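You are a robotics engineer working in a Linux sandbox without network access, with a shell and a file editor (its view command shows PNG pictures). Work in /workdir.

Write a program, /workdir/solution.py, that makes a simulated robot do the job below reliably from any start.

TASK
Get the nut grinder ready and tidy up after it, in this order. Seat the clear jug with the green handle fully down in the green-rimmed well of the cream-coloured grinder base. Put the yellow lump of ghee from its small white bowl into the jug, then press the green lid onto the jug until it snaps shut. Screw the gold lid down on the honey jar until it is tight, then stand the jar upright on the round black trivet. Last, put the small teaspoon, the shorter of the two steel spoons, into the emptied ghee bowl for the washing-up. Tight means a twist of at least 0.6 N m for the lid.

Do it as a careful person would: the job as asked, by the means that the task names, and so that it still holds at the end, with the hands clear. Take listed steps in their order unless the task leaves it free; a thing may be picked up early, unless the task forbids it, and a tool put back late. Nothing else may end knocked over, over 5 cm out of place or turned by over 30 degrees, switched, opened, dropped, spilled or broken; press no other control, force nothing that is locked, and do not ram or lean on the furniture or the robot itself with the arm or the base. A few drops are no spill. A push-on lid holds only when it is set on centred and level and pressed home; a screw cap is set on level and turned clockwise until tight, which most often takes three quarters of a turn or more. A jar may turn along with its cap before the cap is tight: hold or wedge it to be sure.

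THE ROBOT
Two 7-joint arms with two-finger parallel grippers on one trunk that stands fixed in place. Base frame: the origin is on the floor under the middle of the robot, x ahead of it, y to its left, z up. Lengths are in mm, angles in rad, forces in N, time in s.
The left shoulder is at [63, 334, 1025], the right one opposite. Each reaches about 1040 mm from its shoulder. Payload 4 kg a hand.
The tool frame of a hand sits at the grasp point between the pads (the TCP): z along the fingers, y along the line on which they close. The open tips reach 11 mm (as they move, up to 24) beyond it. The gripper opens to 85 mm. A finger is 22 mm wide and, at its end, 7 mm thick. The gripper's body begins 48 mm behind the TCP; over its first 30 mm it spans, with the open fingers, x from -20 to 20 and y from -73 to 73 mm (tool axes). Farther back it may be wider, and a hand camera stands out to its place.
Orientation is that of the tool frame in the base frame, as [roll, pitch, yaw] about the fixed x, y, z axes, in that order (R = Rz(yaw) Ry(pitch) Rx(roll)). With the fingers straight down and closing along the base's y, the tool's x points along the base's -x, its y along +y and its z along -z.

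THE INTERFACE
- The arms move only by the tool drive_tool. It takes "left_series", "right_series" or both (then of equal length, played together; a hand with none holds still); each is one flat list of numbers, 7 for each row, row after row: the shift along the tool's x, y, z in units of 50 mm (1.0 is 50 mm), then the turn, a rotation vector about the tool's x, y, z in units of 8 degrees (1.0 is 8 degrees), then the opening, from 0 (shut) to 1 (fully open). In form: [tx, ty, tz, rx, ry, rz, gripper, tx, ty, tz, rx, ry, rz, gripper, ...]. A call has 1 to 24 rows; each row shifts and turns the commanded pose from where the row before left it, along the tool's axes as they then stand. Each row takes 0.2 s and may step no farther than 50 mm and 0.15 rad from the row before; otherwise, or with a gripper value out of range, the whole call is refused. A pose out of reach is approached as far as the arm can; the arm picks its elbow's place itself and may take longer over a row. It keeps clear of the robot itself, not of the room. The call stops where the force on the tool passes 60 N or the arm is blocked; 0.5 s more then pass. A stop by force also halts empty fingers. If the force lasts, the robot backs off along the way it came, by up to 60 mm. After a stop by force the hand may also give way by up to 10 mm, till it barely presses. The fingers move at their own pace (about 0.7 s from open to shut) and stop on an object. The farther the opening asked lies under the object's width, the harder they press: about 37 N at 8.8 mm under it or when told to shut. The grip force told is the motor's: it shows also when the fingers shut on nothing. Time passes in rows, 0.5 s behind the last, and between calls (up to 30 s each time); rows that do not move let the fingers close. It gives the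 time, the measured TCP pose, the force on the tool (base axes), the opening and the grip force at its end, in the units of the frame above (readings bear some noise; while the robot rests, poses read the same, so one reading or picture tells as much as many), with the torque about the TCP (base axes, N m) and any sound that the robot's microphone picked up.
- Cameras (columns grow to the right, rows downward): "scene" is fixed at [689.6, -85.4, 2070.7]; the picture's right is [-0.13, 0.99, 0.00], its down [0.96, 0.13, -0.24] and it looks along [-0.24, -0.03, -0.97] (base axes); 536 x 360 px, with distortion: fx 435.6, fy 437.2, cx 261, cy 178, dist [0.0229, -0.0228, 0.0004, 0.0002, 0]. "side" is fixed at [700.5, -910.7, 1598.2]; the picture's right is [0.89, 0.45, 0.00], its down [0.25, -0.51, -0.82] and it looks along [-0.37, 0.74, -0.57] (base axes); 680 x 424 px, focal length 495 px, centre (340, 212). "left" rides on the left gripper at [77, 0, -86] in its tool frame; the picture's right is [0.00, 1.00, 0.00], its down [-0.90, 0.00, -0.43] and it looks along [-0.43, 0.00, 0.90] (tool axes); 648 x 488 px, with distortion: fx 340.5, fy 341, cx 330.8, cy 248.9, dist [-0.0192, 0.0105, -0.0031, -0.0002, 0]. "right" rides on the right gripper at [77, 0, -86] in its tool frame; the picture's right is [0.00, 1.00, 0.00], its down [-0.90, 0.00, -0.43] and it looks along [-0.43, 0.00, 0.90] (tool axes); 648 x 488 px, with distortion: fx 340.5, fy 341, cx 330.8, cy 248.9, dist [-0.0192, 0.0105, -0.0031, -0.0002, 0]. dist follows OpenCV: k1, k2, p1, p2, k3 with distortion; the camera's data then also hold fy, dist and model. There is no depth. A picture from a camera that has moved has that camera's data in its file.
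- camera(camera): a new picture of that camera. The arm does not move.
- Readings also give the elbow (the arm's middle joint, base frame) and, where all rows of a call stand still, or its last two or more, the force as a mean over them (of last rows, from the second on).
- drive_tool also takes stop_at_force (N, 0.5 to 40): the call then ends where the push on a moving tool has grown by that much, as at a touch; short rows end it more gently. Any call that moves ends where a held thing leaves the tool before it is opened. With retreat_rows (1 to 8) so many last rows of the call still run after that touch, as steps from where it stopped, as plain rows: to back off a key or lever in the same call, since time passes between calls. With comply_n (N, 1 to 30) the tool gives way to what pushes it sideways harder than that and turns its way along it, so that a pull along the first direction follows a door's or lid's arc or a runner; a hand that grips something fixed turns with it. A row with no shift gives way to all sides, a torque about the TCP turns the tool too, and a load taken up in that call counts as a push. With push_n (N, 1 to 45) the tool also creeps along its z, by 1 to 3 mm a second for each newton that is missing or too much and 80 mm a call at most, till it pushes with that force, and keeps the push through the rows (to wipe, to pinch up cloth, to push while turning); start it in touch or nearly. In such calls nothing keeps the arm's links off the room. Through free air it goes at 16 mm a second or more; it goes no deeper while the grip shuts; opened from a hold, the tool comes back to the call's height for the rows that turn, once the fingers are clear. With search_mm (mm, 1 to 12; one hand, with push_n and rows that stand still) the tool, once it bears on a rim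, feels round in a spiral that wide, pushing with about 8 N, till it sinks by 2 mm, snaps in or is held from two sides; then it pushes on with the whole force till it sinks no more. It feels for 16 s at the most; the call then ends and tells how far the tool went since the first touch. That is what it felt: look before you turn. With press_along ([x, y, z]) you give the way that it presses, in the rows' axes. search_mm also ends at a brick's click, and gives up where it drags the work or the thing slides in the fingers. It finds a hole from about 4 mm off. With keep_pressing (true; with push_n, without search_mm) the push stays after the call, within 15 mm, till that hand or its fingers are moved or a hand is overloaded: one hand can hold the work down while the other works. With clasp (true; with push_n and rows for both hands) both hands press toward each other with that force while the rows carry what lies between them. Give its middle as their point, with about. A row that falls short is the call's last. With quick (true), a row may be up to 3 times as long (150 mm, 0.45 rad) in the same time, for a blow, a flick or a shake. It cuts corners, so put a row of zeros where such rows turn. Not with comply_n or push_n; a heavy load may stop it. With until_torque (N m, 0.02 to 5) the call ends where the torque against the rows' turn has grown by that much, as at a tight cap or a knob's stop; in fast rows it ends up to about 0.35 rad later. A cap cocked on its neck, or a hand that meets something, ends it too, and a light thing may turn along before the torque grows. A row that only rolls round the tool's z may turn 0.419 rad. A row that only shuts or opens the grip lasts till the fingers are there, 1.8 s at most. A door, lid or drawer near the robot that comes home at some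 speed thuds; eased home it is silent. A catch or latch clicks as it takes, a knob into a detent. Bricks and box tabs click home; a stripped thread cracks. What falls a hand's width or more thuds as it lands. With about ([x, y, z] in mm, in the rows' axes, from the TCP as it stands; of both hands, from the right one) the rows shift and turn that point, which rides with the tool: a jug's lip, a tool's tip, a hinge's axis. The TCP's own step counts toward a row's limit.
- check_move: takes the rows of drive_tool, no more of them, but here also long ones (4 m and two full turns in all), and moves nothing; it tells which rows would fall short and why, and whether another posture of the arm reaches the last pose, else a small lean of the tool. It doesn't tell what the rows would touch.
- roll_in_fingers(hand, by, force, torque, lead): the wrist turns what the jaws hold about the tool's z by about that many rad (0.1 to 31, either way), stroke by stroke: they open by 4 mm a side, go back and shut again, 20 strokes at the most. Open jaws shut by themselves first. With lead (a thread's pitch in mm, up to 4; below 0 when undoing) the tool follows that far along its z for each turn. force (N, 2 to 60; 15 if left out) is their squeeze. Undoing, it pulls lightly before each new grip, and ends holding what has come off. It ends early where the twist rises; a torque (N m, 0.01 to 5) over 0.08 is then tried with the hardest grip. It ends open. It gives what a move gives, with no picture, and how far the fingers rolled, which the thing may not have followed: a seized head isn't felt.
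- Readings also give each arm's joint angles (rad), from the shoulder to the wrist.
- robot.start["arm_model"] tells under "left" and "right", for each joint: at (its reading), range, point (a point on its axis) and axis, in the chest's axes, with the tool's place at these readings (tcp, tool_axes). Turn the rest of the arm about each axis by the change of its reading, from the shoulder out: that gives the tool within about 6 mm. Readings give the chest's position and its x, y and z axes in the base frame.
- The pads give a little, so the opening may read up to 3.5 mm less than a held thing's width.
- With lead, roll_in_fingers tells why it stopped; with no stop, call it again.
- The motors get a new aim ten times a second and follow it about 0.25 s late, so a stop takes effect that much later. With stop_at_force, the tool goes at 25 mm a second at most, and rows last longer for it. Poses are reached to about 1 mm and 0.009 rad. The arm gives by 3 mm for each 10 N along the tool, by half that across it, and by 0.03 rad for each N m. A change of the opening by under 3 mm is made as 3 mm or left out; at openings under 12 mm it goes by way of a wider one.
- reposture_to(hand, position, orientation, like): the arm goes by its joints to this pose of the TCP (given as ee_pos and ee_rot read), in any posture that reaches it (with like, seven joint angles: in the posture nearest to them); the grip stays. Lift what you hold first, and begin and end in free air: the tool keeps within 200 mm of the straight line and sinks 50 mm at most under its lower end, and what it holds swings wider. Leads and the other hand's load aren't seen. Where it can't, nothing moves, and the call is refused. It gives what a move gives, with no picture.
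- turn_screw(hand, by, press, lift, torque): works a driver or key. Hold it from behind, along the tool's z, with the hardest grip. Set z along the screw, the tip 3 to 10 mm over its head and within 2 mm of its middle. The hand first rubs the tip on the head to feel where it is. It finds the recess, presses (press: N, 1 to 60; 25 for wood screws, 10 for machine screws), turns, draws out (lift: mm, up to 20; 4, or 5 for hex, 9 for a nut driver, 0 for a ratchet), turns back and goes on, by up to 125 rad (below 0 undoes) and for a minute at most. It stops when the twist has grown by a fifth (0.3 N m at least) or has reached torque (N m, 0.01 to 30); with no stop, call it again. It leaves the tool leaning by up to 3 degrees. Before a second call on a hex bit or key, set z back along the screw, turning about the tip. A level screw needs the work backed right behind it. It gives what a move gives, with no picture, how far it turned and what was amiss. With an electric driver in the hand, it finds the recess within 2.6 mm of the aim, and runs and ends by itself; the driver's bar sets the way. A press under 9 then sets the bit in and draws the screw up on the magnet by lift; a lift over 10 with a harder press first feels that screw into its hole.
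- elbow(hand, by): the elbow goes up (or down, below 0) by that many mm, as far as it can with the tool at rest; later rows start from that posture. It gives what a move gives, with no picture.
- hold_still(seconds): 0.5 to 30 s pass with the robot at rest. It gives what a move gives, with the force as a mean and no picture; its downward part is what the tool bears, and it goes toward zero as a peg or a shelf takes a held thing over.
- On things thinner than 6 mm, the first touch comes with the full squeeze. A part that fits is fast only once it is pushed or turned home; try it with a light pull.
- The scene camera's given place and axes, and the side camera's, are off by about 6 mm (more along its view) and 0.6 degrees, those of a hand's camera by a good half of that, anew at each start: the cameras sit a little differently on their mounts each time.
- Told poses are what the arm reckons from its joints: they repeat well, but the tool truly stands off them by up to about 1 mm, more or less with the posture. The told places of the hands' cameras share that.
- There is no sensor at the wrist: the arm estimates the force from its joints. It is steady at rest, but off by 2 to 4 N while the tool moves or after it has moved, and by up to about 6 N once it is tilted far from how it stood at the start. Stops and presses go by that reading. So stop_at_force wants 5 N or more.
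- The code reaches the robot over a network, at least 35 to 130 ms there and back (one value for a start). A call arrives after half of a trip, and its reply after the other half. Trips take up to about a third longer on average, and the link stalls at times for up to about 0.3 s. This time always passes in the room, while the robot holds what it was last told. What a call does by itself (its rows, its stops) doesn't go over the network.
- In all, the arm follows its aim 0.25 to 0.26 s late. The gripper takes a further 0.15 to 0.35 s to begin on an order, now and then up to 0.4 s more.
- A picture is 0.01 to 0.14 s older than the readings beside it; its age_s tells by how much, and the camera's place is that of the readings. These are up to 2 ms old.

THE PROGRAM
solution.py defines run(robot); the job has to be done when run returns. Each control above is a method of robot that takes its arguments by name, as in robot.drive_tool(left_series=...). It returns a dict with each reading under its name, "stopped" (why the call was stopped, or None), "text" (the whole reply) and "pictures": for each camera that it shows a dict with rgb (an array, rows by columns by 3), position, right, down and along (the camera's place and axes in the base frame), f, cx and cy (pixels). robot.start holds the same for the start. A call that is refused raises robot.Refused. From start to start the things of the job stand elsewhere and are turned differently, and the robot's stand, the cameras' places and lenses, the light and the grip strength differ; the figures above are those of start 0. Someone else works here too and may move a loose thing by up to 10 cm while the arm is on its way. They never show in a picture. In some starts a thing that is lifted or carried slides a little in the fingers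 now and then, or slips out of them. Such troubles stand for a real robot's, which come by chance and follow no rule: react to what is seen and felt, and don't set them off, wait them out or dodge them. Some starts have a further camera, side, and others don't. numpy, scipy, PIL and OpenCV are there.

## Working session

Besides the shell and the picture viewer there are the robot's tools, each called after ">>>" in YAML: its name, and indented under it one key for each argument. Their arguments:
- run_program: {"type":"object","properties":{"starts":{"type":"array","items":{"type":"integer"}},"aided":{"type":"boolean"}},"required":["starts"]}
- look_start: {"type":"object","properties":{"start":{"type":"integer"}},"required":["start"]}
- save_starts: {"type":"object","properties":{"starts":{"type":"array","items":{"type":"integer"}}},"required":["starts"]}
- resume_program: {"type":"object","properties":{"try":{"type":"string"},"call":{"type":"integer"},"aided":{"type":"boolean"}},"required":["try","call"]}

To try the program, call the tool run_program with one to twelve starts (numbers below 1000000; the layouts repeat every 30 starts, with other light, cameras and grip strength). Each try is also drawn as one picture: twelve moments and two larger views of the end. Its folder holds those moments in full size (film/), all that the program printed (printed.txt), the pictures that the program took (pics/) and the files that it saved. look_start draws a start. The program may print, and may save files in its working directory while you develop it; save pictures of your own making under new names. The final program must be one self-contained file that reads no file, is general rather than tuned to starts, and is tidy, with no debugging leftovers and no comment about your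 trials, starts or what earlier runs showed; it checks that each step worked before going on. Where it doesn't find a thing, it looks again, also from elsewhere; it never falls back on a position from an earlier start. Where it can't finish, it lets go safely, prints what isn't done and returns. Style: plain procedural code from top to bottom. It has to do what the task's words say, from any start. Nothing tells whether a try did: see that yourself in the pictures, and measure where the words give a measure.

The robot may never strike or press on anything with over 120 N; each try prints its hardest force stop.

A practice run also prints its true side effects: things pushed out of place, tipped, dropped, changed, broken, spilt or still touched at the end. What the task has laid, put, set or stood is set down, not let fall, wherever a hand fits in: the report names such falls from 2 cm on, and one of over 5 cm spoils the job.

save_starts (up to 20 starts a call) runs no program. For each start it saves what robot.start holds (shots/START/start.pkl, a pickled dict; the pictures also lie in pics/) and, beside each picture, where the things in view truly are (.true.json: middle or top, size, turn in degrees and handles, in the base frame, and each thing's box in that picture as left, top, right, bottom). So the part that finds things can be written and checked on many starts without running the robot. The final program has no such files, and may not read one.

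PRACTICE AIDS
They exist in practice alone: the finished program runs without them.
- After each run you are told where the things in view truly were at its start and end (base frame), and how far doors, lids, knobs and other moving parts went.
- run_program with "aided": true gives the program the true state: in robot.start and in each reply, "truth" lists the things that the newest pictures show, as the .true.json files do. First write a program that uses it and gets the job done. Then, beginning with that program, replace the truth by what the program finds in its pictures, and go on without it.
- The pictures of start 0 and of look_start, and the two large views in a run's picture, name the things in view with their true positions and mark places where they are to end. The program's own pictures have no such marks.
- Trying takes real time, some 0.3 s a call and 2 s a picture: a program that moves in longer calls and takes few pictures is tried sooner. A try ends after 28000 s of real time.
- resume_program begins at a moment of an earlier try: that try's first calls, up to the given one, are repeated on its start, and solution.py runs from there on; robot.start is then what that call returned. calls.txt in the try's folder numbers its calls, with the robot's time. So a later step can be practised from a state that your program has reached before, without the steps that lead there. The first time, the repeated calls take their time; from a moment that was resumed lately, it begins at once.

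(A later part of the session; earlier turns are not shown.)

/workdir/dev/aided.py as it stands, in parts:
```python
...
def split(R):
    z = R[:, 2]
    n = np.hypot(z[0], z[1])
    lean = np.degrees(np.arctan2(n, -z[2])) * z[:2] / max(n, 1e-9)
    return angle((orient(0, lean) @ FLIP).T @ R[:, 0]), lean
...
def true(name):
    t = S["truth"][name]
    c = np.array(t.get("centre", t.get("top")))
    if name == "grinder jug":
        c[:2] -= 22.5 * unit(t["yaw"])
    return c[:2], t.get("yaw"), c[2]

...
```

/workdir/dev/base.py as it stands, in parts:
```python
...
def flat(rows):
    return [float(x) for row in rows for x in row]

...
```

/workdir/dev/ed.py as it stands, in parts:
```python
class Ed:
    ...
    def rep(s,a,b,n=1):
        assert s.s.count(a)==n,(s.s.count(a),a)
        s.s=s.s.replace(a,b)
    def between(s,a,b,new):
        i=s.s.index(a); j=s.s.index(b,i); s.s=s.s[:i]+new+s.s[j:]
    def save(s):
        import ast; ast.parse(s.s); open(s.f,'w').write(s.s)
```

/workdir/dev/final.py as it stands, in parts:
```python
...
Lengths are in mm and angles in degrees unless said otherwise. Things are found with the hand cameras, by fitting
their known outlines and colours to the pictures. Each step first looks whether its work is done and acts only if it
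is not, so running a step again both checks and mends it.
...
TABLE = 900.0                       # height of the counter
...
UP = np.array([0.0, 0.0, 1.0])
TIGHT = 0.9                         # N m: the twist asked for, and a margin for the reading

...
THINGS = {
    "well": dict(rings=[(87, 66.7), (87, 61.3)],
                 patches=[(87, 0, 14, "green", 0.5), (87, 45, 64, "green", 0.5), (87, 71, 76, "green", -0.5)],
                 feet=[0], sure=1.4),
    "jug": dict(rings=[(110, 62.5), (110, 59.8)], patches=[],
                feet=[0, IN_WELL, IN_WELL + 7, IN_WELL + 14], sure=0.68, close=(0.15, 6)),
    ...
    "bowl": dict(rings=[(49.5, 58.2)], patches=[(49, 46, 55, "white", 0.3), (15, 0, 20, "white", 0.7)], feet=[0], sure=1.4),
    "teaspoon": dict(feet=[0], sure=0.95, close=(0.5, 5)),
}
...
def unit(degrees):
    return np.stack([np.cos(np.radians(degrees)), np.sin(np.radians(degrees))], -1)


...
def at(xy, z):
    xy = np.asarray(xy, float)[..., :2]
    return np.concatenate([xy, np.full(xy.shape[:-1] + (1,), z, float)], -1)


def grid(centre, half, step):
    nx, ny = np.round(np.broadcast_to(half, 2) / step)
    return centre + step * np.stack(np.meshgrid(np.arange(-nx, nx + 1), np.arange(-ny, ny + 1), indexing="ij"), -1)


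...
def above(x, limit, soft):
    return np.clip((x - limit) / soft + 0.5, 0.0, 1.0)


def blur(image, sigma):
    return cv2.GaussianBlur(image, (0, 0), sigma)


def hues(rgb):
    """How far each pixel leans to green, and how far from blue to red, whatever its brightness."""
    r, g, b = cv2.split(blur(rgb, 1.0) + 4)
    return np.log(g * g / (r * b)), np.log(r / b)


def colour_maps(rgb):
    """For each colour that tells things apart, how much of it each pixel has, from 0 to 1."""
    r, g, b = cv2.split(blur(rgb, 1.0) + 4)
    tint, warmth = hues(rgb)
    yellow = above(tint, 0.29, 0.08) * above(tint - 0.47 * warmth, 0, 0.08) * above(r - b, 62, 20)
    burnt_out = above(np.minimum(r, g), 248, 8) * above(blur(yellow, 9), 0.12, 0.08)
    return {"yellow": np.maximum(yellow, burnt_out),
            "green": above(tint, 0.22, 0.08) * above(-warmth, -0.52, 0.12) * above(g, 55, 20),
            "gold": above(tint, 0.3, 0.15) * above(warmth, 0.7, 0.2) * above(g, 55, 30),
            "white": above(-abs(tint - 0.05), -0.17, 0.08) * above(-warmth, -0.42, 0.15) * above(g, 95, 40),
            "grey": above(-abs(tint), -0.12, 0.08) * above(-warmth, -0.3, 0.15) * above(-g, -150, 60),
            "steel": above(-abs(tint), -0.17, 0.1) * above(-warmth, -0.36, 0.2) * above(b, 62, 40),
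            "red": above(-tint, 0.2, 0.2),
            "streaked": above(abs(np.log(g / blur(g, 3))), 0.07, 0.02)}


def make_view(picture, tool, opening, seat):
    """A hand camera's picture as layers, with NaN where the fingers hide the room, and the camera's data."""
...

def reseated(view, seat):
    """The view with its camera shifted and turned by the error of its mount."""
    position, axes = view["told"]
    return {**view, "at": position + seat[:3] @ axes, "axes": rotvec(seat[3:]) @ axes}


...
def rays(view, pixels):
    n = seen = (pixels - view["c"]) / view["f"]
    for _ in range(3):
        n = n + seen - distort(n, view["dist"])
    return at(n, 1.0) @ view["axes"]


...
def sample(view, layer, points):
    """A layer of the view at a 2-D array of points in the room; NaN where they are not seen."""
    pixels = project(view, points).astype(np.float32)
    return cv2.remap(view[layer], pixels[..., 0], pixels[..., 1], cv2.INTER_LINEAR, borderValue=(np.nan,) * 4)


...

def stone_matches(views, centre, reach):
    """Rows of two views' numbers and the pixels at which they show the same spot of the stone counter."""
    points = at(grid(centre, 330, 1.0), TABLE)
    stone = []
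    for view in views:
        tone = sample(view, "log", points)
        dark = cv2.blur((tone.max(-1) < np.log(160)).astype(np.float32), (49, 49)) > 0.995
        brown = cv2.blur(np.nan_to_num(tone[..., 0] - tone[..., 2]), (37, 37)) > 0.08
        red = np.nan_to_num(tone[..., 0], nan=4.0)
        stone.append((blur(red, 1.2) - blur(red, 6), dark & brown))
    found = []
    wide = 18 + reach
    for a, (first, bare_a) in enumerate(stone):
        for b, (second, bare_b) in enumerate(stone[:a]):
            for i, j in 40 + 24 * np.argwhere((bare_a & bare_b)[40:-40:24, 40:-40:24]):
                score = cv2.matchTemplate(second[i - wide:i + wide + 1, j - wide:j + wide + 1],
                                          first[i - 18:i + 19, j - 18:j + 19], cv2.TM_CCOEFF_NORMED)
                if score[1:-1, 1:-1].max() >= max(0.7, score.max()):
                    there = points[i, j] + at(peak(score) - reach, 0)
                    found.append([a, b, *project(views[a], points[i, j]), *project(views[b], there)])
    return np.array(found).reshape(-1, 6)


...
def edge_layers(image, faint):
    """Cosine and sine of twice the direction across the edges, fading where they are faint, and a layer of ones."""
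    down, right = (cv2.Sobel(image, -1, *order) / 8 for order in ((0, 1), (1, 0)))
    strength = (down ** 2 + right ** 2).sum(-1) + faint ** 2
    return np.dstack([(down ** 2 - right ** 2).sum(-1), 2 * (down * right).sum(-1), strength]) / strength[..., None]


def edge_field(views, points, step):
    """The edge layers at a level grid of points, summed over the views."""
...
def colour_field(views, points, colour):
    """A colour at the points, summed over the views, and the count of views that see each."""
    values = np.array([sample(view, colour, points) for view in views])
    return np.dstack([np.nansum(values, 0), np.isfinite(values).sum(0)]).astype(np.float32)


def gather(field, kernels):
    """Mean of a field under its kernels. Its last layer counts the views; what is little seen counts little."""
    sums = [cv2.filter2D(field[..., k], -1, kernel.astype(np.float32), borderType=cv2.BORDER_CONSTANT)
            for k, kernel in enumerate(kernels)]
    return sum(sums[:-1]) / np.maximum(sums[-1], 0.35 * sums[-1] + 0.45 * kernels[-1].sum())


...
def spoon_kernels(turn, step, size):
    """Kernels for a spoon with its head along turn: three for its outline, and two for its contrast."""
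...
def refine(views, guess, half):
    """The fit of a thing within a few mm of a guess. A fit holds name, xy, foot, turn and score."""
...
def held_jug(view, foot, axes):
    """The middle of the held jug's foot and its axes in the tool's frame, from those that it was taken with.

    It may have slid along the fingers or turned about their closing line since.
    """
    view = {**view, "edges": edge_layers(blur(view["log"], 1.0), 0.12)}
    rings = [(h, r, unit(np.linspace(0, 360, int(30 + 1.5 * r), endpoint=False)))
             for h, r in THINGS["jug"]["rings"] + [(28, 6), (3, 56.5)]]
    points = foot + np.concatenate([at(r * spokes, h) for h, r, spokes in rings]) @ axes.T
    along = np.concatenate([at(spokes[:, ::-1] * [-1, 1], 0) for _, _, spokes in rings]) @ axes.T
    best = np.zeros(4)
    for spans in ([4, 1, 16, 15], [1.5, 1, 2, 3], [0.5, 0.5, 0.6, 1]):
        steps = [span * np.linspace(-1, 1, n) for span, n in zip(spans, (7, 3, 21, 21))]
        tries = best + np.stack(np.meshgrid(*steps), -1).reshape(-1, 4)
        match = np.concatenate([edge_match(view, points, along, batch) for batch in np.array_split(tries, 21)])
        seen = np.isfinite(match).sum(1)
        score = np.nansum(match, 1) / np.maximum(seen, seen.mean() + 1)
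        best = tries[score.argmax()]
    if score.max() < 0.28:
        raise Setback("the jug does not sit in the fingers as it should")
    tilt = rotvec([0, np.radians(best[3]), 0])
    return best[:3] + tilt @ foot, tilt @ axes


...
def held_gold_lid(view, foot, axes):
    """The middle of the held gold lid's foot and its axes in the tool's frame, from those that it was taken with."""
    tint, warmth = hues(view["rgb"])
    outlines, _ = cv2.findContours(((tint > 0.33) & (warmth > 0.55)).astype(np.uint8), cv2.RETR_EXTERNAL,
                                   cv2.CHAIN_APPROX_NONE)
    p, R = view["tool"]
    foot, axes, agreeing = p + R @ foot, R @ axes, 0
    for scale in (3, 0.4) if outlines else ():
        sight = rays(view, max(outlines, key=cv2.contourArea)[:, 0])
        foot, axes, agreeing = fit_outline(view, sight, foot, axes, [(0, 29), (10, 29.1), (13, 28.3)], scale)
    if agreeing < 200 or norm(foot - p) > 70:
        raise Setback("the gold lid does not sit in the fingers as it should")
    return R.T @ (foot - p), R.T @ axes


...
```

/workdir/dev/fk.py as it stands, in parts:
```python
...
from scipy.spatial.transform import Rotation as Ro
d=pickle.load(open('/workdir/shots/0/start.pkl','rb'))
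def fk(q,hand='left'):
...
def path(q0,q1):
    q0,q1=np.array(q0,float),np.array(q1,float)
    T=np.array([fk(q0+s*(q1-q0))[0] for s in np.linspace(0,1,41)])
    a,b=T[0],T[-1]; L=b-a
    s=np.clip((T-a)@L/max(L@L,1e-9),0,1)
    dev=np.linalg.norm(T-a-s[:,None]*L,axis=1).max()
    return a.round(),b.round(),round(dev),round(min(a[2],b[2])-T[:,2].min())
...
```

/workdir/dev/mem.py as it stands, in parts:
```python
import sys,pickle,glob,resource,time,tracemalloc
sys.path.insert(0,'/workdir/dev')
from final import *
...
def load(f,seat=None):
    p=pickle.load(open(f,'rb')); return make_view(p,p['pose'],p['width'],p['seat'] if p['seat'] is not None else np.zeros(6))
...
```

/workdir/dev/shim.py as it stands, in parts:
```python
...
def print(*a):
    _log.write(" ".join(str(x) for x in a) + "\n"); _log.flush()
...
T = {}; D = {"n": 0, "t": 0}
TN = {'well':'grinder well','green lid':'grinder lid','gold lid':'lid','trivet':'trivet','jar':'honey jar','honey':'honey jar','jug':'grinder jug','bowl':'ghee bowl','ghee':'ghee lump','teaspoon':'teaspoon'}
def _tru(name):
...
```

>>> save_starts:
  starts: [353,354,355,356,357,358,359,360,361,362,363,364,365,366,367,368,369,370,371,372]

```text
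shots/353: start.pkl, pics/000_scene.true.json, pics/000_right.true.json, pics/000_left.true.json, pics/000_side.true.json
shots/354: start.pkl, pics/000_scene.true.json, pics/000_right.true.json, pics/000_left.true.json, pics/000_side.true.json
shots/355: start.pkl, pics/000_scene.true.json, pics/000_right.true.json, pics/000_left.true.json, pics/000_side.true.json
shots/356: start.pkl, pics/000_scene.true.json, pics/000_right.true.json, pics/000_left.true.json, pics/000_side.true.json
shots/357: start.pkl, pics/000_scene.true.json, pics/000_right.true.json, pics/000_left.true.json, pics/000_side.true.json
shots/358: start.pkl, pics/000_scene.true.json, pics/000_right.true.json, pics/000_left.true.json, pics/000_side.true.json
shots/359: start.pkl, pics/000_scene.true.json, pics/000_right.true.json, pics/000_left.true.json, pics/000_side.true.json
shots/360: start.pkl, pics/000_scene.true.json, pics/000_right.true.json, pics/000_left.true.json, pics/000_side.true.json
shots/361: start.pkl, pics/000_scene.true.json, pics/000_right.true.json, pics/000_left.true.json, pics/000_side.true.json
shots/362: start.pkl, pics/000_scene.true.json, pics/000_right.true.json, pics/000_left.true.json, pics/000_side.true.json
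shots/363: start.pkl, pics/000_scene.true.json, pics/000_right.true.json, pics/000_left.true.json, pics/000_side.true.json
shots/364: start.pkl, pics/000_scene.true.json, pics/000_right.true.json, pics/000_left.true.json, pics/000_side.true.json
shots/365: start.pkl, pics/000_scene.true.json, pics/000_right.true.json, pics/000_left.true.json, pics/000_side.true.json
shots/366: start.pkl, pics/000_scene.true.json, pics/000_right.true.json, pics/000_left.true.json, pics/000_side.true.json
shots/367: start.pkl, pics/000_scene.true.json, pics/000_right.true.json, pics/000_left.true.json, pics/000_side.true.json
shots/368: start.pkl, pics/000_scene.true.json, pics/000_right.true.json, pics/000_left.true.json, pics/000_side.true.json
shots/369: start.pkl, pics/000_scene.true.json, pics/000_right.true.json, pics/000_left.true.json, pics/000_side.true.json
shots/370: start.pkl, pics/000_scene.true.json, pics/000_right.true.json, pics/000_left.true.json, pics/000_side.true.json
shots/371: start.pkl, pics/000_scene.true.json, pics/000_right.true.json, pics/000_left.true.json, pics/000_side.true.json
shots/372: start.pkl, pics/000_scene.true.json, pics/000_right.true.json, pics/000_left.true.json, pics/000_side.true.json
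```

>>> save_starts:
  starts: [373,374,375,376,377,378,379,380,381,382,383,384,385,386,387,388,389,390,391,392]

```text
shots/373: start.pkl, pics/000_scene.true.json, pics/000_right.true.json, pics/000_left.true.json, pics/000_side.true.json
shots/374: start.pkl, pics/000_scene.true.json, pics/000_right.true.json, pics/000_left.true.json, pics/000_side.true.json
shots/375: start.pkl, pics/000_scene.true.json, pics/000_right.true.json, pics/000_left.true.json, pics/000_side.true.json
shots/376: start.pkl, pics/000_scene.true.json, pics/000_right.true.json, pics/000_left.true.json, pics/000_side.true.json
shots/377: start.pkl, pics/000_scene.true.json, pics/000_right.true.json, pics/000_left.true.json, pics/000_side.true.json
shots/378: start.pkl, pics/000_scene.true.json, pics/000_right.true.json, pics/000_left.true.json, pics/000_side.true.json
shots/379: start.pkl, pics/000_scene.true.json, pics/000_right.true.json, pics/000_left.true.json, pics/000_side.true.json
shots/380: start.pkl, pics/000_scene.true.json, pics/000_right.true.json, pics/000_left.true.json, pics/000_side.true.json
shots/381: start.pkl, pics/000_scene.true.json, pics/000_right.true.json, pics/000_left.true.json, pics/000_side.true.json
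shots/382: start.pkl, pics/000_scene.true.json, pics/000_right.true.json, pics/000_left.true.json, pics/000_side.true.json
shots/383: start.pkl, pics/000_scene.true.json, pics/000_right.true.json, pics/000_left.true.json, pics/000_side.true.json
shots/384: start.pkl, pics/000_scene.true.json, pics/000_right.true.json, pics/000_left.true.json, pics/000_side.true.json
shots/385: start.pkl, pics/000_scene.true.json, pics/000_right.true.json, pics/000_left.true.json, pics/000_side.true.json
shots/386: start.pkl, pics/000_scene.true.json, pics/000_right.true.json, pics/000_left.true.json, pics/000_side.true.json
shots/387: start.pkl, pics/000_scene.true.json, pics/000_right.true.json, pics/000_left.true.json, pics/000_side.true.json
shots/388: start.pkl, pics/000_scene.true.json, pics/000_right.true.json, pics/000_left.true.json, pics/000_side.true.json
shots/389: start.pkl, pics/000_scene.true.json, pics/000_right.true.json, pics/000_left.true.json, pics/000_side.true.json
shots/390: start.pkl, pics/000_scene.true.json, pics/000_right.true.json, pics/000_left.true.json, pics/000_side.true.json
shots/391: start.pkl, pics/000_scene.true.json, pics/000_right.true.json, pics/000_left.true.json, pics/000_side.true.json
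shots/392: start.pkl, pics/000_scene.true.json, pics/000_right.true.json, pics/000_left.true.json, pics/000_side.true.json
```

```bash
cd /workdir; cat shots/218/pics/000_left.true.json | head -c 700; echo; python - <<'E'
import glob,numpy as np
from PIL import Image
ss=[218,229,230,216,217,223,228]+list(range(300,329))
T=[np.asarray(Image.open(f"shots/{s}/pics/000_left.png").convert("RGB").resize((216,163))) for s in ss[:35]]
Image.fromarray(np.vstack([np.hstack(T[i:i+7]) for i in range(0,35,7)])).save("/tmp/v.png")
E
```

```text
{"time_s": 0.0, "things": [{"name": "grinder jug", "centre": [520.0, -328.0, 955.0], "size": [169.0, 124.0, 110.0], "yaw": 90.0, "tilt": 0, "foot_top_z": [900.0, 1010.0], "box": [-1, 263, 36, 332]}, {"name": "grinder well", "top": [430.0, -140.0, 973.0], "size": [120.0, 120.0], "yaw": 90.0}, {"name": "ghee lump", "centre": [534.0, 335.0, 919.0], "corners": [[509.0, 346.0, 922.0], [527.0, 308.0, 916.0], [561.0, 318.0, 916.0], [544.0, 361.0, 917.0]], "top_z": 937.0, "box": [471, 287, 518, 323]}, {"name": "honey jar", "centre": [305.0, -7.0, 948.0], "size": [70.0, 70.0, 96.0], "yaw": -9.0, "tilt": 0, "foot_top_z": [900.0, 996.0], "box": [139, 76, 242, 161]}, {"name": "trivet", "centre": [330.0,
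```

View /tmp/v.png

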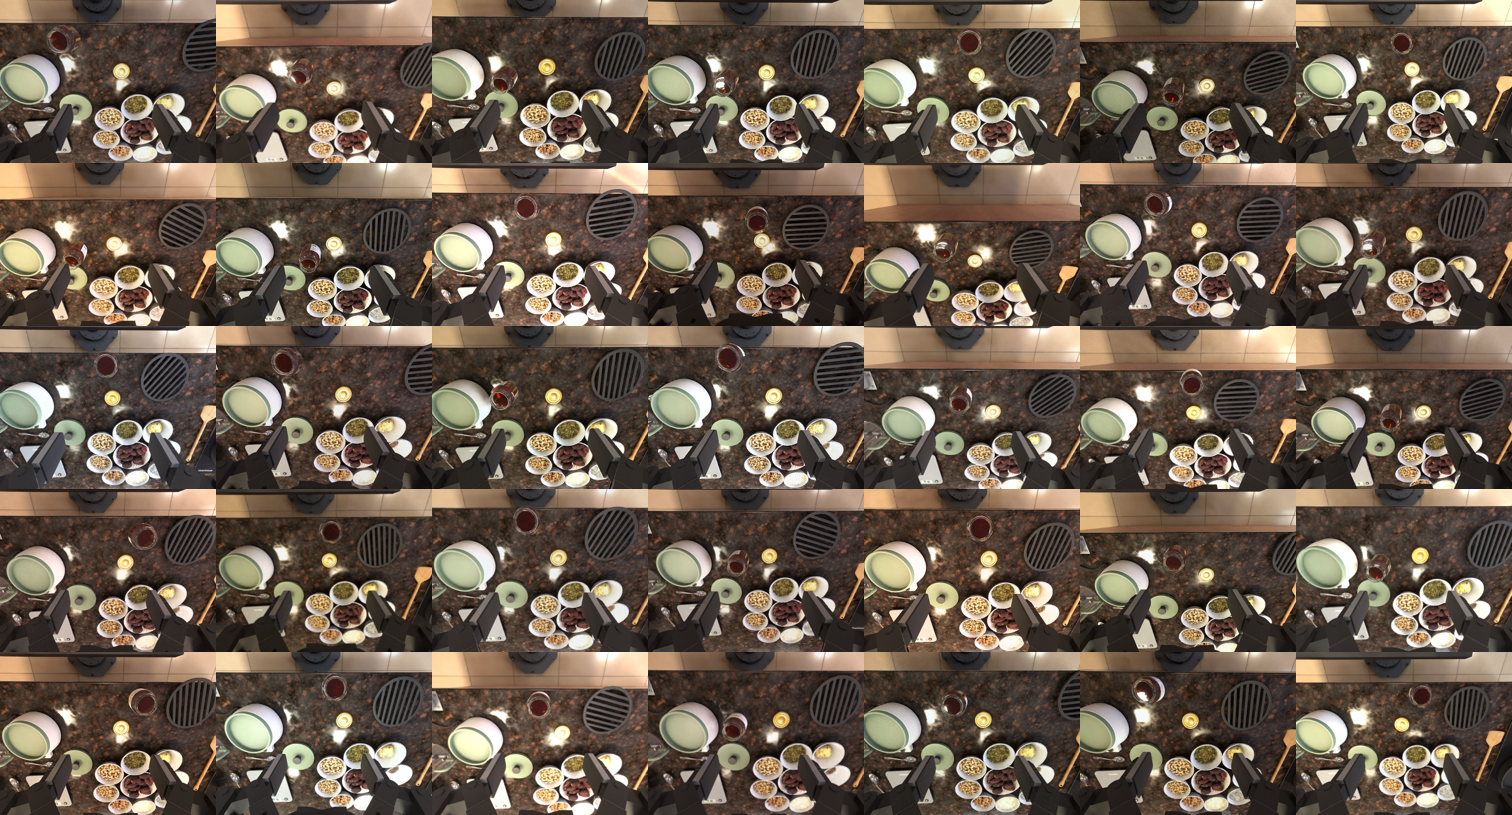

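```bash
cd /workdir/dev; cat > c1.py <<'E'
import sys,pickle,glob,json,os
sys.path.insert(0,'/workdir/dev')
from final import *
np.set_printoptions(suppress=True,precision=3,linewidth=200)
def tw(c): return np.array([np.log(c[1]), np.log(c[1]**2/(c[0]*c[2])), np.log(c[0]/c[2])])
rows=[]
for d in sorted(glob.glob('/workdir/shots/*'),key=lambda d:int(d.split('/')[-1])):
    s=int(d.split('/')[-1]); st=pickle.load(open(d+'/start.pkl','rb')); note_={}
    for hand in ('left','right'):
        pic=st['pictures'][hand]
        tool=(np.array(st[hand+'_ee_pos'],float),Rotation.from_euler('xyz',st[hand+'_ee_rot']).as_matrix())
        v=make_view(pic,tool,85,np.zeros(6))
        T={t['name']:t for t in json.load(open(d+'/pics/000_scene.true.json'))['things']}
        w=np.array(T['grinder well']['top'][:2])
        pts=at(grid(w+[50,100],np.array([170,600]),3.0),TABLE)
        c=np.exp(sample(v,'log',pts).reshape(-1,3))-12
        c=c[np.isfinite(c[:,0])]
        c=c[c.max(1)<np.percentile(c.max(1),60)*1.6]
        r={'s':s,'hand':hand,'n':len(c),'stone':tw(np.median(c,0)+4)}
        if hand=='left':
            def patch(xy,h,r0,r1):
                g=grid(np.array(xy[:2]),r1,2.0); m=(norm(g-xy[:2],axis=-1)>=r0)&(norm(g-xy[:2],axis=-1)<=r1)
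                c=np.exp(sample(v,'log',at(g,TABLE+h)))[m]-12; c=c[np.isfinite(c[:,0])]
                return tw(np.median(c,0)+4) if len(c)>20 else np.full(3,np.nan)
            r['lid']=patch(T['grinder lid']['centre'],11,35,58) if 'grinder lid' in T else np.full(3,np.nan)
            r['well']=patch(w,75,0,35)
            r['trivet']=patch(T['trivet']['centre'],17,73,77)
        rows.append(r)
pickle.dump(rows,open('c1.pkl','wb'))
for hand in ('left','right'):
    A=np.array([r['stone'] for r in rows if r['hand']==hand]); print(hand,'stone',A.mean(0),A.std(0),A.min(0),A.max(0), min(r['n'] for r in rows if r['hand']==hand))
L=[r for r in rows if r['hand']=='left']; A=np.array([r['stone'] for r in L])
for k in ('lid','well','trivet'):
    B=np.array([r[k] for r in L]); ok=np.isfinite(B[:,0])
    print(k,ok.sum(),B[ok].mean(0),B[ok].std(0),'resid',(B-A)[ok].std(0),'slope',[round(np.polyfit(A[ok,i],B[ok,i],1)[0],2) for i in range(3)])
for r in rows:
    if r['s'] in (218,229): print(r['s'],r['hand'],r['stone'])
E
python c1.py
```

```text
left stone [ 4.08  -0.034  0.394] [0.11  0.034 0.086] [ 3.816 -0.175  0.176] [4.337 0.047 1.11 ] 15877
right stone [ 4.065 -0.022  0.408] [0.15  0.036 0.078] [ 3.793 -0.116  0.149] [4.727 0.121 0.749] 8317
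lid 77 [5.238 0.289 0.25 ] [0.098 0.032 0.053] resid [0.047 0.012 0.021] slope [np.float64(0.84), np.float64(0.9), np.float64(0.94)]
well 130 [5.309 0.257 0.233] [0.109 0.034 0.077] resid [0.066 0.017 0.028] slope [np.float64(0.81), np.float64(0.87), np.float64(0.85)]
trivet 130 [ 4.341 -0.047  0.118] [0.156 0.037 0.092] resid [0.113 0.019 0.05 ] slope [np.float64(0.98), np.float64(0.93), np.float64(0.91)]
218 left [ 4.068 -0.063  0.333]
218 right [ 4.14  -0.116  0.458]
229 left [ 4.221 -0.058  0.429]
229 right [ 4.087 -0.047  0.515]
```

```bash
cd /workdir/dev; cat > c2.py <<'E'
import sys,pickle,glob
sys.path.insert(0,'/workdir/dev')
from final import *
np.set_printoptions(suppress=True,precision=2,linewidth=200)
for run in sorted(glob.glob('/workdir/runs/03[58]_*')):
    fs=sorted(glob.glob(run+'/*.pkl'))
    if len(fs)<40: continue
    seats={}
    for f in fs[12:60]:
        p=pickle.load(open(f,'rb'))
        if p['seat'] is not None: seats[p['hand']]=p['seat']
    P=[pickle.load(open(f,'rb')) for f in fs[:12]]
    V=[make_view(p,p['pose'],p['width'],seats[p['hand']]) for p in P]
    t=np.array(P[-1]['truth']['teaspoon']['centre'][:2])
    cells=grid(t,90,1.5); pts=at(cells,TABLE+11)
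    def parts(V):
        e,s=edge_field(V,pts,1.5),colour_field(V,pts,'steel'); best=(-9,)
        for turn in (88,90,92):
            o,c=spoon_kernels(turn,1.5,1.0); a,b=gather(e,o),0.6*gather(s,c); k=(a+b)[55:66,55:66].argmax()
            best=max(best,((a+b)[55:66,55:66].flat[k],a[55:66,55:66].flat[k],b[55:66,55:66].flat[k]))
        return np.array(best)
    print(run[-12:],parts(V),np.array([parts([v])[0] for v in V]))
E
python c2.py; grep -h "FIT survey.*teaspoon" ../runs/03[58]_*/log.txt | cut -c1-100 | head -24
```

```text
035_start145 [1.14 0.66 0.48] [1.31 1.39 1.22 0.03 1.12 1.1  0.   0.   1.13 1.2  0.   0.  ]
035_start146 [1.03 0.58 0.45] [1.26 1.11 1.19 0.04 1.06 0.99 0.   0.   0.8  1.09 0.   0.  ]
035_start148 [1.01 0.59 0.42] [1.24 1.25 1.13 0.7  1.1  0.81 0.   0.   1.1  0.99 0.   0.  ]
035_start149 [1.08 0.64 0.45] [1.31 1.29 1.24 0.16 1.14 1.2  0.   0.   0.89 1.25 0.   0.  ]
035_start155 [1.04 0.57 0.46] [1.3  1.39 1.32 0.67 1.21 1.01 0.   0.   1.35 1.07 0.   0.  ]
035_start161 [0.97 0.58 0.39] [0.91 1.27 1.1  0.81 1.17 0.86 0.   0.03 0.87 0.77 0.   0.  ]
035_start171 [1.08 0.65 0.43] [1.   1.33 1.3  0.83 1.22 0.86 0.   0.03 1.34 0.96 0.   0.  ]
035_start173 [0.94 0.53 0.42] [1.13 1.32 1.05 0.87 1.04 1.14 0.   0.   0.64 0.97 0.   0.  ]
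035_start176 [1.15 0.67 0.48] [1.34 1.29 1.21 0.09 1.15 1.21 0.   0.   0.81 1.23 0.   0.  ]
035_start180 [0.92 0.53 0.4 ] [1.04 1.26 1.22 0.65 1.02 1.18 0.   0.   0.09 1.19 0.   0.  ]
038_start212 [1.09 0.64 0.46] [1.01 1.26 1.3  0.94 1.17 0.89 0.   0.01 1.3  0.95 0.   0.  ]
038_start218 [1.04 0.63 0.42] [1.22 1.29 1.22 0.67 1.1  0.92 0.   0.   1.37 1.03 0.   0.  ]
038_start225 [1.02 0.59 0.43] [1.17 1.23 1.2  0.6  1.06 0.9  0.   0.   1.29 0.9  0.   0.  ]
038_start229 [0.95 0.6  0.35] [0.87 1.19 0.99 0.8  1.   0.79 0.   0.03 0.99 0.85 0.   0.  ]
038_start232 [1.02 0.6  0.42] [1.27 1.35 1.2  0.62 1.04 0.96 0.   0.   1.31 1.01 0.   0.  ]
038_start234 [1.04 0.62 0.41] [1.23 1.33 1.17 0.62 1.13 0.84 0.   0.   1.3  1.   0.   0.  ]
038_start237 [0.99 0.57 0.42] [1.19 1.26 1.14 0.64 1.05 0.78 0.   0.   1.3  1.03 0.   0.  ]
  FIT survey #85 teaspoon [ 580.1 -229.1] foot 0 turn 89 score 1.12 err [0.1 0.9]
  FIT survey #80 teaspoon [ 580.  -229.8] foot 0 turn 90 score 1.01 err [0.  0.2]
  FIT survey #93 teaspoon [ 578.8 -181.1] foot 0 turn 89 score 1.03 err [-1.2 -1.1]
  FIT survey #78 teaspoon [ 579.8 -228.9] foot 0 turn 88 score 1.06 err [-0.2  1.1]
  FIT survey #81 teaspoon [ 579.4 -180. ] foot 0 turn 89 score 1.04 err [-0.6 -0. ]
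  FIT survey #85 teaspoon [ 629.9 -129.2] foot 0 turn 88 score 0.94 err [-0.1  0.8]
  FIT survey #81 teaspoon [ 580.6 -127.9] foot 0 turn 89 score 1.08 err [0.6 2.1]
  FIT survey #79 teaspoon [ 628.5 -178.3] foot 0 turn 89 score 0.90 err [-1.5  1.7]
  FIT survey #80 teaspoon [ 580.1 -228.8] foot 0 turn 89 score 1.14 err [0.1 1.2]
  FIT survey #82 teaspoon [ 629.7 -229.3] foot 0 turn 90 score 0.91 err [-0.3  0.7]
  FIT survey #80 teaspoon [ 579.9 -128.8] foot 0 turn 90 score 1.06 err [-0.1  1.2]
  FIT survey #77 teaspoon [ 579.8 -179.6] foot 0 turn 89 score 1.01 err [-0.2  0.4]
  FIT survey #85 teaspoon [676.5 640.7] foot 0 turn -1 score 0.88 err [ 46.5 770.7]
  FIT survey #100 teaspoon [711.9 640.7] foot 0 turn -1 score 0.82 err [ 81.9 770.7]
  FIT survey #126 teaspoon [706.7 640.8] foot 0 turn 0 score 0.88 err [ 76.7 770.8]
  FIT survey #143 teaspoon [709.  640.6] foot 0 turn -1 score 0.86 err [ 79.  770.6]
  FIT survey #78 teaspoon [ 579.3 -179.1] foot 0 turn 90 score 1.05 err [-0.7  0.9]
  FIT survey #93 teaspoon [ 580.  -179.9] foot 0 turn 90 score 1.05 err [0.  0.1]
  FIT survey #77 teaspoon [ 579.3 -179.2] foot 0 turn 90 score 0.99 err [-0.7  0.8]
```

```bash
cd /workdir/dev; cat > ed6.py <<'E'
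from ed import Ed
e=Ed()
e.rep('''TIGHT = 0.9 ''','''STONE = np.array([68.0, 54.0, 45.0])                            # the counter's middling colour in plain light
TIGHT = 0.9 ''')
e.between('def colour_maps(rgb):','def reseated(view, seat):','''def balanced(view):
    """The view's picture without its camera's colour cast. What is burnt out stays white."""
    return np.minimum(view["rgb"] * view["gain"], 255 * view["gain"].min()).astype(np.float32)


def colour_maps(view):
    """For each colour that tells things apart, how much of it each pixel has, from 0 to 1."""
    rgb = balanced(view)
    r, g, b = cv2.split(blur(rgb, 1.0) + 4)
    tint, warmth = hues(rgb)
    yellow = above(tint, 0.29, 0.08) * above(tint - 0.47 * warmth, 0, 0.08) * above(r - b, 62, 20)
    burnt_out = above(np.minimum(r, g), rgb.max() - 3, 8) * above(blur(yellow, 9), 0.12, 0.08)
    return {"yellow": np.maximum(yellow, burnt_out),
            "green": above(tint, 0.22, 0.08) * above(-warmth, -0.52, 0.12) * above(g, 55, 20),
            "gold": above(tint, 0.3, 0.15) * above(warmth, 0.7, 0.2) * above(g, 55, 30),
            "white": above(-abs(tint - 0.05), -0.17, 0.08) * above(-warmth, -0.42, 0.15) * above(g, 95, 40),
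            "grey": above(-abs(tint), -0.12, 0.08) * above(-warmth, -0.3, 0.15) * above(-g, -150, 60),
            "steel": above(-abs(tint), -0.17, 0.1) * above(-warmth, -0.36, 0.2) * above(b, 62, 40),
            "red": above(-tint, 0.2, 0.2),
            "streaked": above(abs(np.log(g / blur(g, 3))), 0.07, 0.02)}


def layer_of(view, name):
    """The logarithm of a view's picture, its edges or a colour map, with NaN where the fingers hide the room."""
    if name not in view["layers"]:
        if name == "log":
            layer = np.log(view["rgb"] * view["gain"] + 12)
        elif name == "edges":
            layer = edge_layers(blur(layer_of(view, "log"), 1.0), 0.12)
        else:
            layer = colour_maps(view)[name]
        view["layers"][name] = layer.astype(np.float32)
        view["layers"][name][view["hidden"]] = np.nan
    return view["layers"][name]


def make_view(picture, tool, opening, seat, gain):
    """A hand camera's picture with the camera's data, and with the pixels that the fingers hide."""
    u, _, vt = np.linalg.svd(np.array([picture["right"], picture["down"], picture["along"]], float))
    view = reseated({"told": (np.array(picture["position"], float), u @ vt), "tool": tool,
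                     "f": np.array([picture["f"], picture.get("fy", picture["f"])], float),
                     "c": np.array([picture["cx"], picture["cy"]], float),
                     "dist": np.array(picture.get("dist", np.zeros(5)), float),
                     "rgb": np.asarray(picture["rgb"], np.uint8), "gain": gain, "layers": {}}, seat)
    rows, columns, _ = view["rgb"].shape
    sight = rays(view, np.stack(np.meshgrid(np.arange(columns), np.arange(rows)), -1)) @ tool[1]
    eye = (view["at"] - tool[0]) @ tool[1]
    hidden = np.zeros((rows, columns), bool)
    for x in (13, -13):
        _, y, z = np.moveaxis(eye + sight * ((x - eye[0]) / np.minimum(sight[..., :1], -1e-3)), -1, 0)
        out = abs(y) - opening / 2
        hidden |= (z < 27 - opening / 7) & (out > -2.5) & (out < 15 + 1.5 * np.maximum(10 - z, 0))
    return {**view, "hidden": hidden | (z < -32)}


''')
e.rep('''    return cv2.remap(view[layer], pixels''','''    return cv2.remap(layer_of(view, layer), pixels''')
e.rep('''def stone_matches(views, centre, reach):''','''def find_gain(views, centre):
    """The factors for red, green and blue with which a camera shows the stone counter in its own colour."""
    tones = np.concatenate([sample(view, "log", at(grid(centre, 220, 4.0), TABLE)).reshape(-1, 3) for view in views])
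    tones = tones[np.isfinite(tones[:, 0])]
    dark = tones.max(1) < np.percentile(tones.max(1), 30) + 0.55
    return STONE / (np.exp(np.median(tones[dark], 0)) - 12)


def stone_matches(views, centre, reach):''')
e.rep('''    values = np.array([sample(view, colour, points) for view in views])
    return np.dstack([np.nansum(values, 0), np.isfinite(values).sum(0)]).astype(np.float32)''','''    values = (sample(view, colour, points) for view in views)
    return sum(np.dstack([np.nan_to_num(value), np.isfinite(value)]) for value in values)''')
e.rep('''    view = {**view, "edges": edge_layers(blur(view["log"], 1.0), 0.12)}
''','')
e.rep('''hues(view["rgb"])''','''hues(balanced(view))''')
e.save()
E
cat ed.py; python ed6.py; grep -n "def colour_maps" -A2 final.py | head; grep -n "def reseated" final.py
```

```text
class Ed:
    def __init__(s,f='/workdir/dev/final.py'): s.f=f; s.s=open(f).read()
    def rep(s,a,b,n=1):
        assert s.s.count(a)==n,(s.s.count(a),a)
        s.s=s.s.replace(a,b)
    def between(s,a,b,new):
        i=s.s.index(a); j=s.s.index(b,i); s.s=s.s[:i]+new+s.s[j:]
    def save(s):
        import ast; ast.parse(s.s); open(s.f,'w').write(s.s)
126:def colour_maps(view):
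127-    """For each colour that tells things apart, how much of it each pixel has, from 0 to 1."""
128-    rgb = balanced(view)
176:def reseated(view, seat):
```

```bash
cd /workdir/dev; cat > ds.py <<'E'
import sys,pickle,glob,re,os
sys.path.insert(0,'/workdir/dev')
import final as F
from final import *
np.set_printoptions(suppress=True,precision=2,linewidth=220)
TN = {'well':'grinder well','green lid':'grinder lid','gold lid':'lid','trivet':'trivet','jar':'honey jar','honey':'honey jar','jug':'grinder jug','bowl':'ghee bowl','ghee':'ghee lump','teaspoon':'teaspoon'}
def tru(T,name):
    t=T.get(TN[name])
    if not t: return np.full(3,np.nan)
    c=np.array(t.get('centre',t.get('top')),float)
    if name=='jug': c[:2]-=21.6*unit(t['yaw'])
    return c
def runs(pat='/workdir/runs/0*'):
    return [r for r in sorted(glob.glob(pat)) if len(glob.glob(r+'/0[01]*_survey.pkl'))>=12 and len(glob.glob(r+'/*.pkl'))>14 and os.path.exists(r+'/001_survey.pkl')]
class Run:
    def __init__(s,d,balance=True):
        s.d=d; s.fs=sorted(glob.glob(d+'/*.pkl')); s.seat={}; s.gain={}
        for f in s.fs[12:60]:
            p=pickle.load(open(f,'rb'))
            if p['seat'] is not None: s.seat[p['hand']]=p['seat']
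            if len(s.seat)==2: break
        P=[pickle.load(open(f,'rb')) for f in s.fs[:12]]; s.T=P[-1]['truth']
        for h,side,Q in (('right',-1,P[:6]),('left',1,P[6:])):
            s.seat.setdefault(h,np.zeros(6))
            s.gain[h]=find_gain([make_view(p,p['pose'],p['width'],np.zeros(6),np.ones(3)) for p in Q],np.array([520.,side*200.])) if balance else np.ones(3)
    def view(s,n):
        p=pickle.load(open(s.fs[n-1],'rb')); v=make_view(p,p['pose'],p['width'],s.seat[p['hand']],s.gain[p['hand']]); v['truth']=p['truth']; v['hand']=p['hand']; return v
    def survey(s): return [s.view(n) for n in range(1,13)]
    def fits(s,kind):
        return [(int(m[1]),m[2],np.array([float(m[3]),float(m[4])]),int(m[5]),float(m[6]),float(m[7])) for m in re.finditer(r'FIT '+kind+r' #(\d+) ([a-z ]+) \[ *([-\d.]+) +([-\d.]+) *\] foot (\d+) turn (-?\d+) score ([-\d.]+)',open(s.d+'/log.txt').read())]
def tw(c): return np.array([np.log(c[1]), np.log(c[1]**2/(c[0]*c[2])), np.log(c[0]/c[2])])
E
cat > c3.py <<'E'
from ds import *
G={'left':[],'right':[]}; C={}
for d in runs():
    r=Run(d)
    for h in G: G[h].append(tw(STONE/r.gain[h]))
    seen=set()
    for n,name,xy,foot,turn,sc in r.fits('look'):
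        spec={'well':(75,0,35),'green lid':(11,35,58),'bowl':(40,46,52),'trivet':(17,73,77),'ghee':(30,0,14)}.get(name)
        if not spec or name in seen: continue
        seen.add(name); v=r.view(n); g=grid(xy,spec[2],2.0); m=(norm(g-xy,axis=-1)>=spec[1])&(norm(g-xy,axis=-1)<=spec[2])
        c=np.nanmedian(np.exp(sample(v,'log',at(g,TABLE+spec[0]+foot)))[m]-12,0)
        C.setdefault(name,[]).append(np.r_[tw(c/v['gain']+4),tw(c+4)])
for h in G: print(h,np.mean(G[h],0),np.std(G[h],0))
print(tw(STONE))
for k,A in C.items(): A=np.array(A); print(k,len(A),'mean',A.mean(0),'std',A.std(0).round(3)*10,'\n   min',A.min(0),'max',A.max(0))
E
python c3.py
```

```text
left [ 3.87 -0.04  0.47] [0.11 0.03 0.07]
right [3.82 0.   0.48] [0.09 0.03 0.07]
[ 3.99 -0.05  0.41]
well 28 mean [5.14 0.31 0.25 5.31 0.26 0.18] std [1.05 0.28 0.63 0.59 0.14 0.17] 
   min [4.87 0.21 0.12 5.2  0.23 0.15] max [5.37 0.36 0.37 5.41 0.29 0.21]
ghee 26 mean [5.48 0.43 0.52 5.6  0.42 0.47] std [0.55 0.51 0.95 0.81 0.61 1.09] 
   min [5.3  0.26 0.27 5.43 0.2  0.24] max [5.55 0.51 0.69 5.76 0.5  0.73]
bowl 26 mean [5.47 0.05 0.1  5.59 0.04 0.04] std [0.68 0.26 0.53 0.78 0.29 0.47] 
   min [ 5.29  0.   -0.01  5.4  -0.06 -0.03] max [5.55 0.11 0.19 5.75 0.09 0.16]
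green lid 26 mean [5.13 0.31 0.25 5.3  0.26 0.18] std [0.96 0.2  0.63 0.62 0.13 0.17] 
   min [4.93 0.26 0.12 5.17 0.23 0.15] max [5.32 0.36 0.37 5.42 0.28 0.21]
trivet 26 mean [ 4.46 -0.    0.11  4.57 -0.02  0.06] std [1.13 0.28 0.57 0.76 0.14 0.21] 
   min [ 4.18 -0.07 -0.04  4.45 -0.04  0.03] max [4.76 0.06 0.19 4.72 0.01 0.1 ]
```

```bash
cd /workdir/dev; sed -i 's/STONE = np.array(\[68.0, 54.0, 45.0\])/STONE = np.array([60.0, 47.0, 37.5])/' final.py; cat > c4.py <<'E'
from ds import *
R={}
for d in runs():
    r=Run(d); seen={}
    for kind in ('look','close'):
      for n,name,xy,foot,turn,sc in r.fits(kind):
        k=(kind,name,foot); seen[k]=seen.get(k,0)+1
        if seen[k]>3 or n>110: continue
        v=r.view(n); t=tru(v['truth'],name)
        if not norm(t[:2]-xy)<12: continue
        f=refine([v],{'name':name,'xy':xy,'foot':foot,'turn':turn},4)
        R.setdefault(k,[]).append((sc,f['score'],norm(xy-t[:2]),norm(f['xy']-t[:2]),int(d.split('start')[1]),n))
for k in sorted(R):
    A=np.array(R[k]); i=A[:,1].argmin()
    print(k,len(A),'old',np.percentile(A[:,0],[0,5,50]),'new',np.percentile(A[:,1],[0,5,50]),'err',A[:,2:4].mean(0),A[:,2:4].max(0),'worst',A[i,4:].astype(int),THINGS[k[1]].get('sure' if k[0]=='look' else 'close'))
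E
time python c4.py
```

```text
('close', 'bowl', 0) 23 old [1.51 1.52 1.55] new [1.51 1.52 1.55] err [1.22 1.24] [3.1  3.08] worst [148  97] None
('close', 'ghee', 0) 53 old [0.9  0.98 1.11] new [0.9  1.02 1.13] err [5.69 5.89] [ 8.7  11.79] worst [212  25] (0.4, 12)
('close', 'gold lid', 0) 52 old [1.08 1.29 1.4 ] new [1.09 1.3  1.41] err [0.78 0.77] [1.92 1.94] worst [171  40] (0.6, 3.5)
('close', 'gold lid', 87) 78 old [1.36 1.36 1.44] new [1.35 1.36 1.45] err [0.93 0.96] [2.42 2.38] worst [225  58] (0.6, 3.5)
('close', 'gold lid', 89) 26 old [1.18 1.21 1.27] new [1.2  1.23 1.28] err [0.94 0.94] [1.87 1.86] worst [212  50] (0.6, 3.5)
('close', 'green lid', 0) 52 old [1.27 1.31 1.42] new [1.29 1.3  1.39] err [0.73 0.74] [1.8  1.76] worst [155  33] (0.7, 4)
('close', 'honey', 0) 78 old [1.07 1.11 1.33] new [1.05 1.11 1.32] err [0.8  0.78] [2.3  2.25] worst [232  44] (0.7, 4)
('close', 'jug', 0) 53 old [0.45 0.47 0.97] new [0.45 0.48 1.02] err [1.03 1.03] [2.44 2.41] worst [122  17] (0.15, 6)
('close', 'jug', 74) 26 old [0.62 0.67 0.71] new [0.66 0.68 0.71] err [0.95 0.95] [1.88 1.99] worst [137  26] (0.15, 6)
('close', 'teaspoon', 0) 49 old [0.96 1.05 1.21] new [0.95 1.05 1.23] err [1.   1.01] [2.4  2.37] worst [237  84] (0.5, 5)
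('close', 'trivet', 0) 24 old [0.7  0.7  0.73] new [0.7  0.71 0.74] err [0.79 0.8 ] [2.33 2.27] worst [129  62] None
('look', 'bowl', 0) 74 old [1.19 1.19 1.87] new [1.19 1.19 1.87] err [1.06 1.07] [2.69 2.71] worst [138  23] 1.4
('look', 'ghee', 0) 27 old [0.87 1.   1.15] new [0.8  0.85 1.17] err [2.56 2.61] [5.61 6.06] worst [212  23] 0.5
('look', 'gold lid', 0) 27 old [0.34 1.5  1.52] new [0.34 1.5  1.52] err [0.98 0.98] [3.94 3.96] worst [143  64] 0.95
('look', 'gold lid', 18) 1 old [0.34 0.34 0.34] new [0.33 0.33 0.33] err [0.6 0.6] [0.6 0.6] worst [143  63] 0.95
('look', 'gold lid', 87) 78 old [0.92 1.36 1.4 ] new [0.97 1.35 1.4 ] err [0.86 0.85] [2.21 2.23] worst [234  52] 0.95
('look', 'gold lid', 105) 16 old [1.33 1.33 1.37] new [1.32 1.33 1.37] err [1.13 1.13] [2.22 2.32] worst [212  77] 0.95
('look', 'green lid', 0) 26 old [1.5  1.5  1.57] new [1.49 1.5  1.55] err [0.73 0.73] [2.31 2.28] worst [155  29] 0.95
('look', 'green lid', 175) 26 old [1.45 1.46 1.51] new [1.42 1.46 1.48] err [0.86 0.87] [2.28 2.3 ] worst [225  35] 0.95
('look', 'honey', 0) 78 old [1.1  1.12 1.32] new [1.09 1.09 1.33] err [0.85 0.83] [2.56 2.7 ] worst [173  39] 0.9
('look', 'jug', 0) 36 old [0.99 1.08 1.19] new [1.   1.12 1.2 ] err [0.81 0.81] [2.04 2.07] worst [155  14] 0.68
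('look', 'jug', 74) 78 old [1.05 1.09 1.2 ] new [1.07 1.12 1.2 ] err [0.85 0.84] [2.13 2.07] worst [155  30] 0.68
('look', 'jug', 81) 1 old [1.09 1.09 1.09] new [1.1 1.1 1.1] err [1.23 1.29] [1.23 1.29] worst [155  19] 0.68
('look', 'teaspoon', 0) 28 old [0.94 1.13 1.32] new [0.94 1.13 1.33] err [0.89 0.88] [2.6  2.39] worst [237  82] 0.95
('look', 'trivet', 0) 78 old [0.46 1.04 1.09] new [0.55 1.05 1.09] err [1.19 1.19] [2.82 2.83] worst [126  62] 0.75
('look', 'well', 0) 60 old [1.32 1.79 1.9 ] new [1.8  1.81 1.88] err [0.69 0.67] [1.99 1.96] worst [225  15] 1.4
real	3m4.761s
user	2m35.440s
sys	0m26.209s
```

```bash
cd /workdir; grep -n -E "FIT|Setback" runs/038_start234/log.txt | sed -n '/#4[7-9]/,/#55/p' | cut -c1-130; grep -E "FIT.*teaspoon|Setback" runs/038_start237/log.txt | cut -c1-130; python - <<'E'
import pickle,glob,numpy as np
from PIL import Image
L=lambda p: pickle.load(open(glob.glob(p)[0],"rb"))["rgb"]
Image.fromarray(np.hstack([L("runs/038_start234/052_*.pkl"),L("runs/038_start237/082_*.pkl")]).astype(np.uint8)).save("/tmp/v.png")
E
```

```text
155:  FIT close #47 honey [422.6   5.8] foot 0 turn 0 score 1.18 err [ 0.6 -0.2]
165:  FIT close #48 honey [394.   89.6] foot 0 turn 0 score 1.14 err [-0.  -0.4]
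173:  FIT close #50 gold lid [392.9  85.2] foot 89 turn 0 score 1.24 err [-0.1 -0.8]
174:Setback while trying to screw the gold lid tight on the honey jar: the gold lid is no longer where it was
191:  FIT look #51 trivet [353.1 327.7] foot 0 turn 0 score 1.10 err [0.1 0.7]
194:  FIT look #52 gold lid [426.9   4.4] foot 87 turn 0 score 0.92 err [ 0.9 -1.6]
196:  FIT look #53 gold lid [426.3   5.4] foot 87 turn 0 score 1.42 err [ 0.3 -0.6]
198:  FIT survey #54 gold lid [426.7   5.5] foot 87 turn 0 score 1.44 err [ 0.7 -0.5]
200:  FIT look #55 gold lid [426.2   5.2] foot 87 turn 0 score 1.42 err [ 0.2 -0.8]
  FIT survey #77 teaspoon [ 579.3 -179.2] foot 0 turn 90 score 0.99 err [-0.7  0.8]
  FIT look #78 teaspoon [ 579.7 -179.4] foot 0 turn 90 score 1.22 err [-0.3  0.6]
  FIT close #79 teaspoon [ 579.1 -179.3] foot 0 turn 90 score 1.14 err [-0.9  0.7]
  FIT close #80 teaspoon [ 579.  -179.9] foot 0 turn 90 score 0.98 err [-1.   0.1]
Setback while trying to put the teaspoon into the ghee bowl: stopped in row 6 (right hand): the held thing left the tool; the comm
  FIT look #82 teaspoon [ 585.9 -258.9] foot 0 turn 90 score 0.94 err [-1.1  1.1]
  FIT look #83 teaspoon [ 585.9 -259. ] foot 0 turn 91 score 1.08 err [-1.1  1. ]
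  FIT close #84 teaspoon [ 585.4 -259.2] foot 0 turn 93 score 0.96 err [-1.6  0.8]
  FIT close #85 teaspoon [ 585.1 -260.3] foot 0 turn 93 score 0.89 err [-1.9 -0.3]
```

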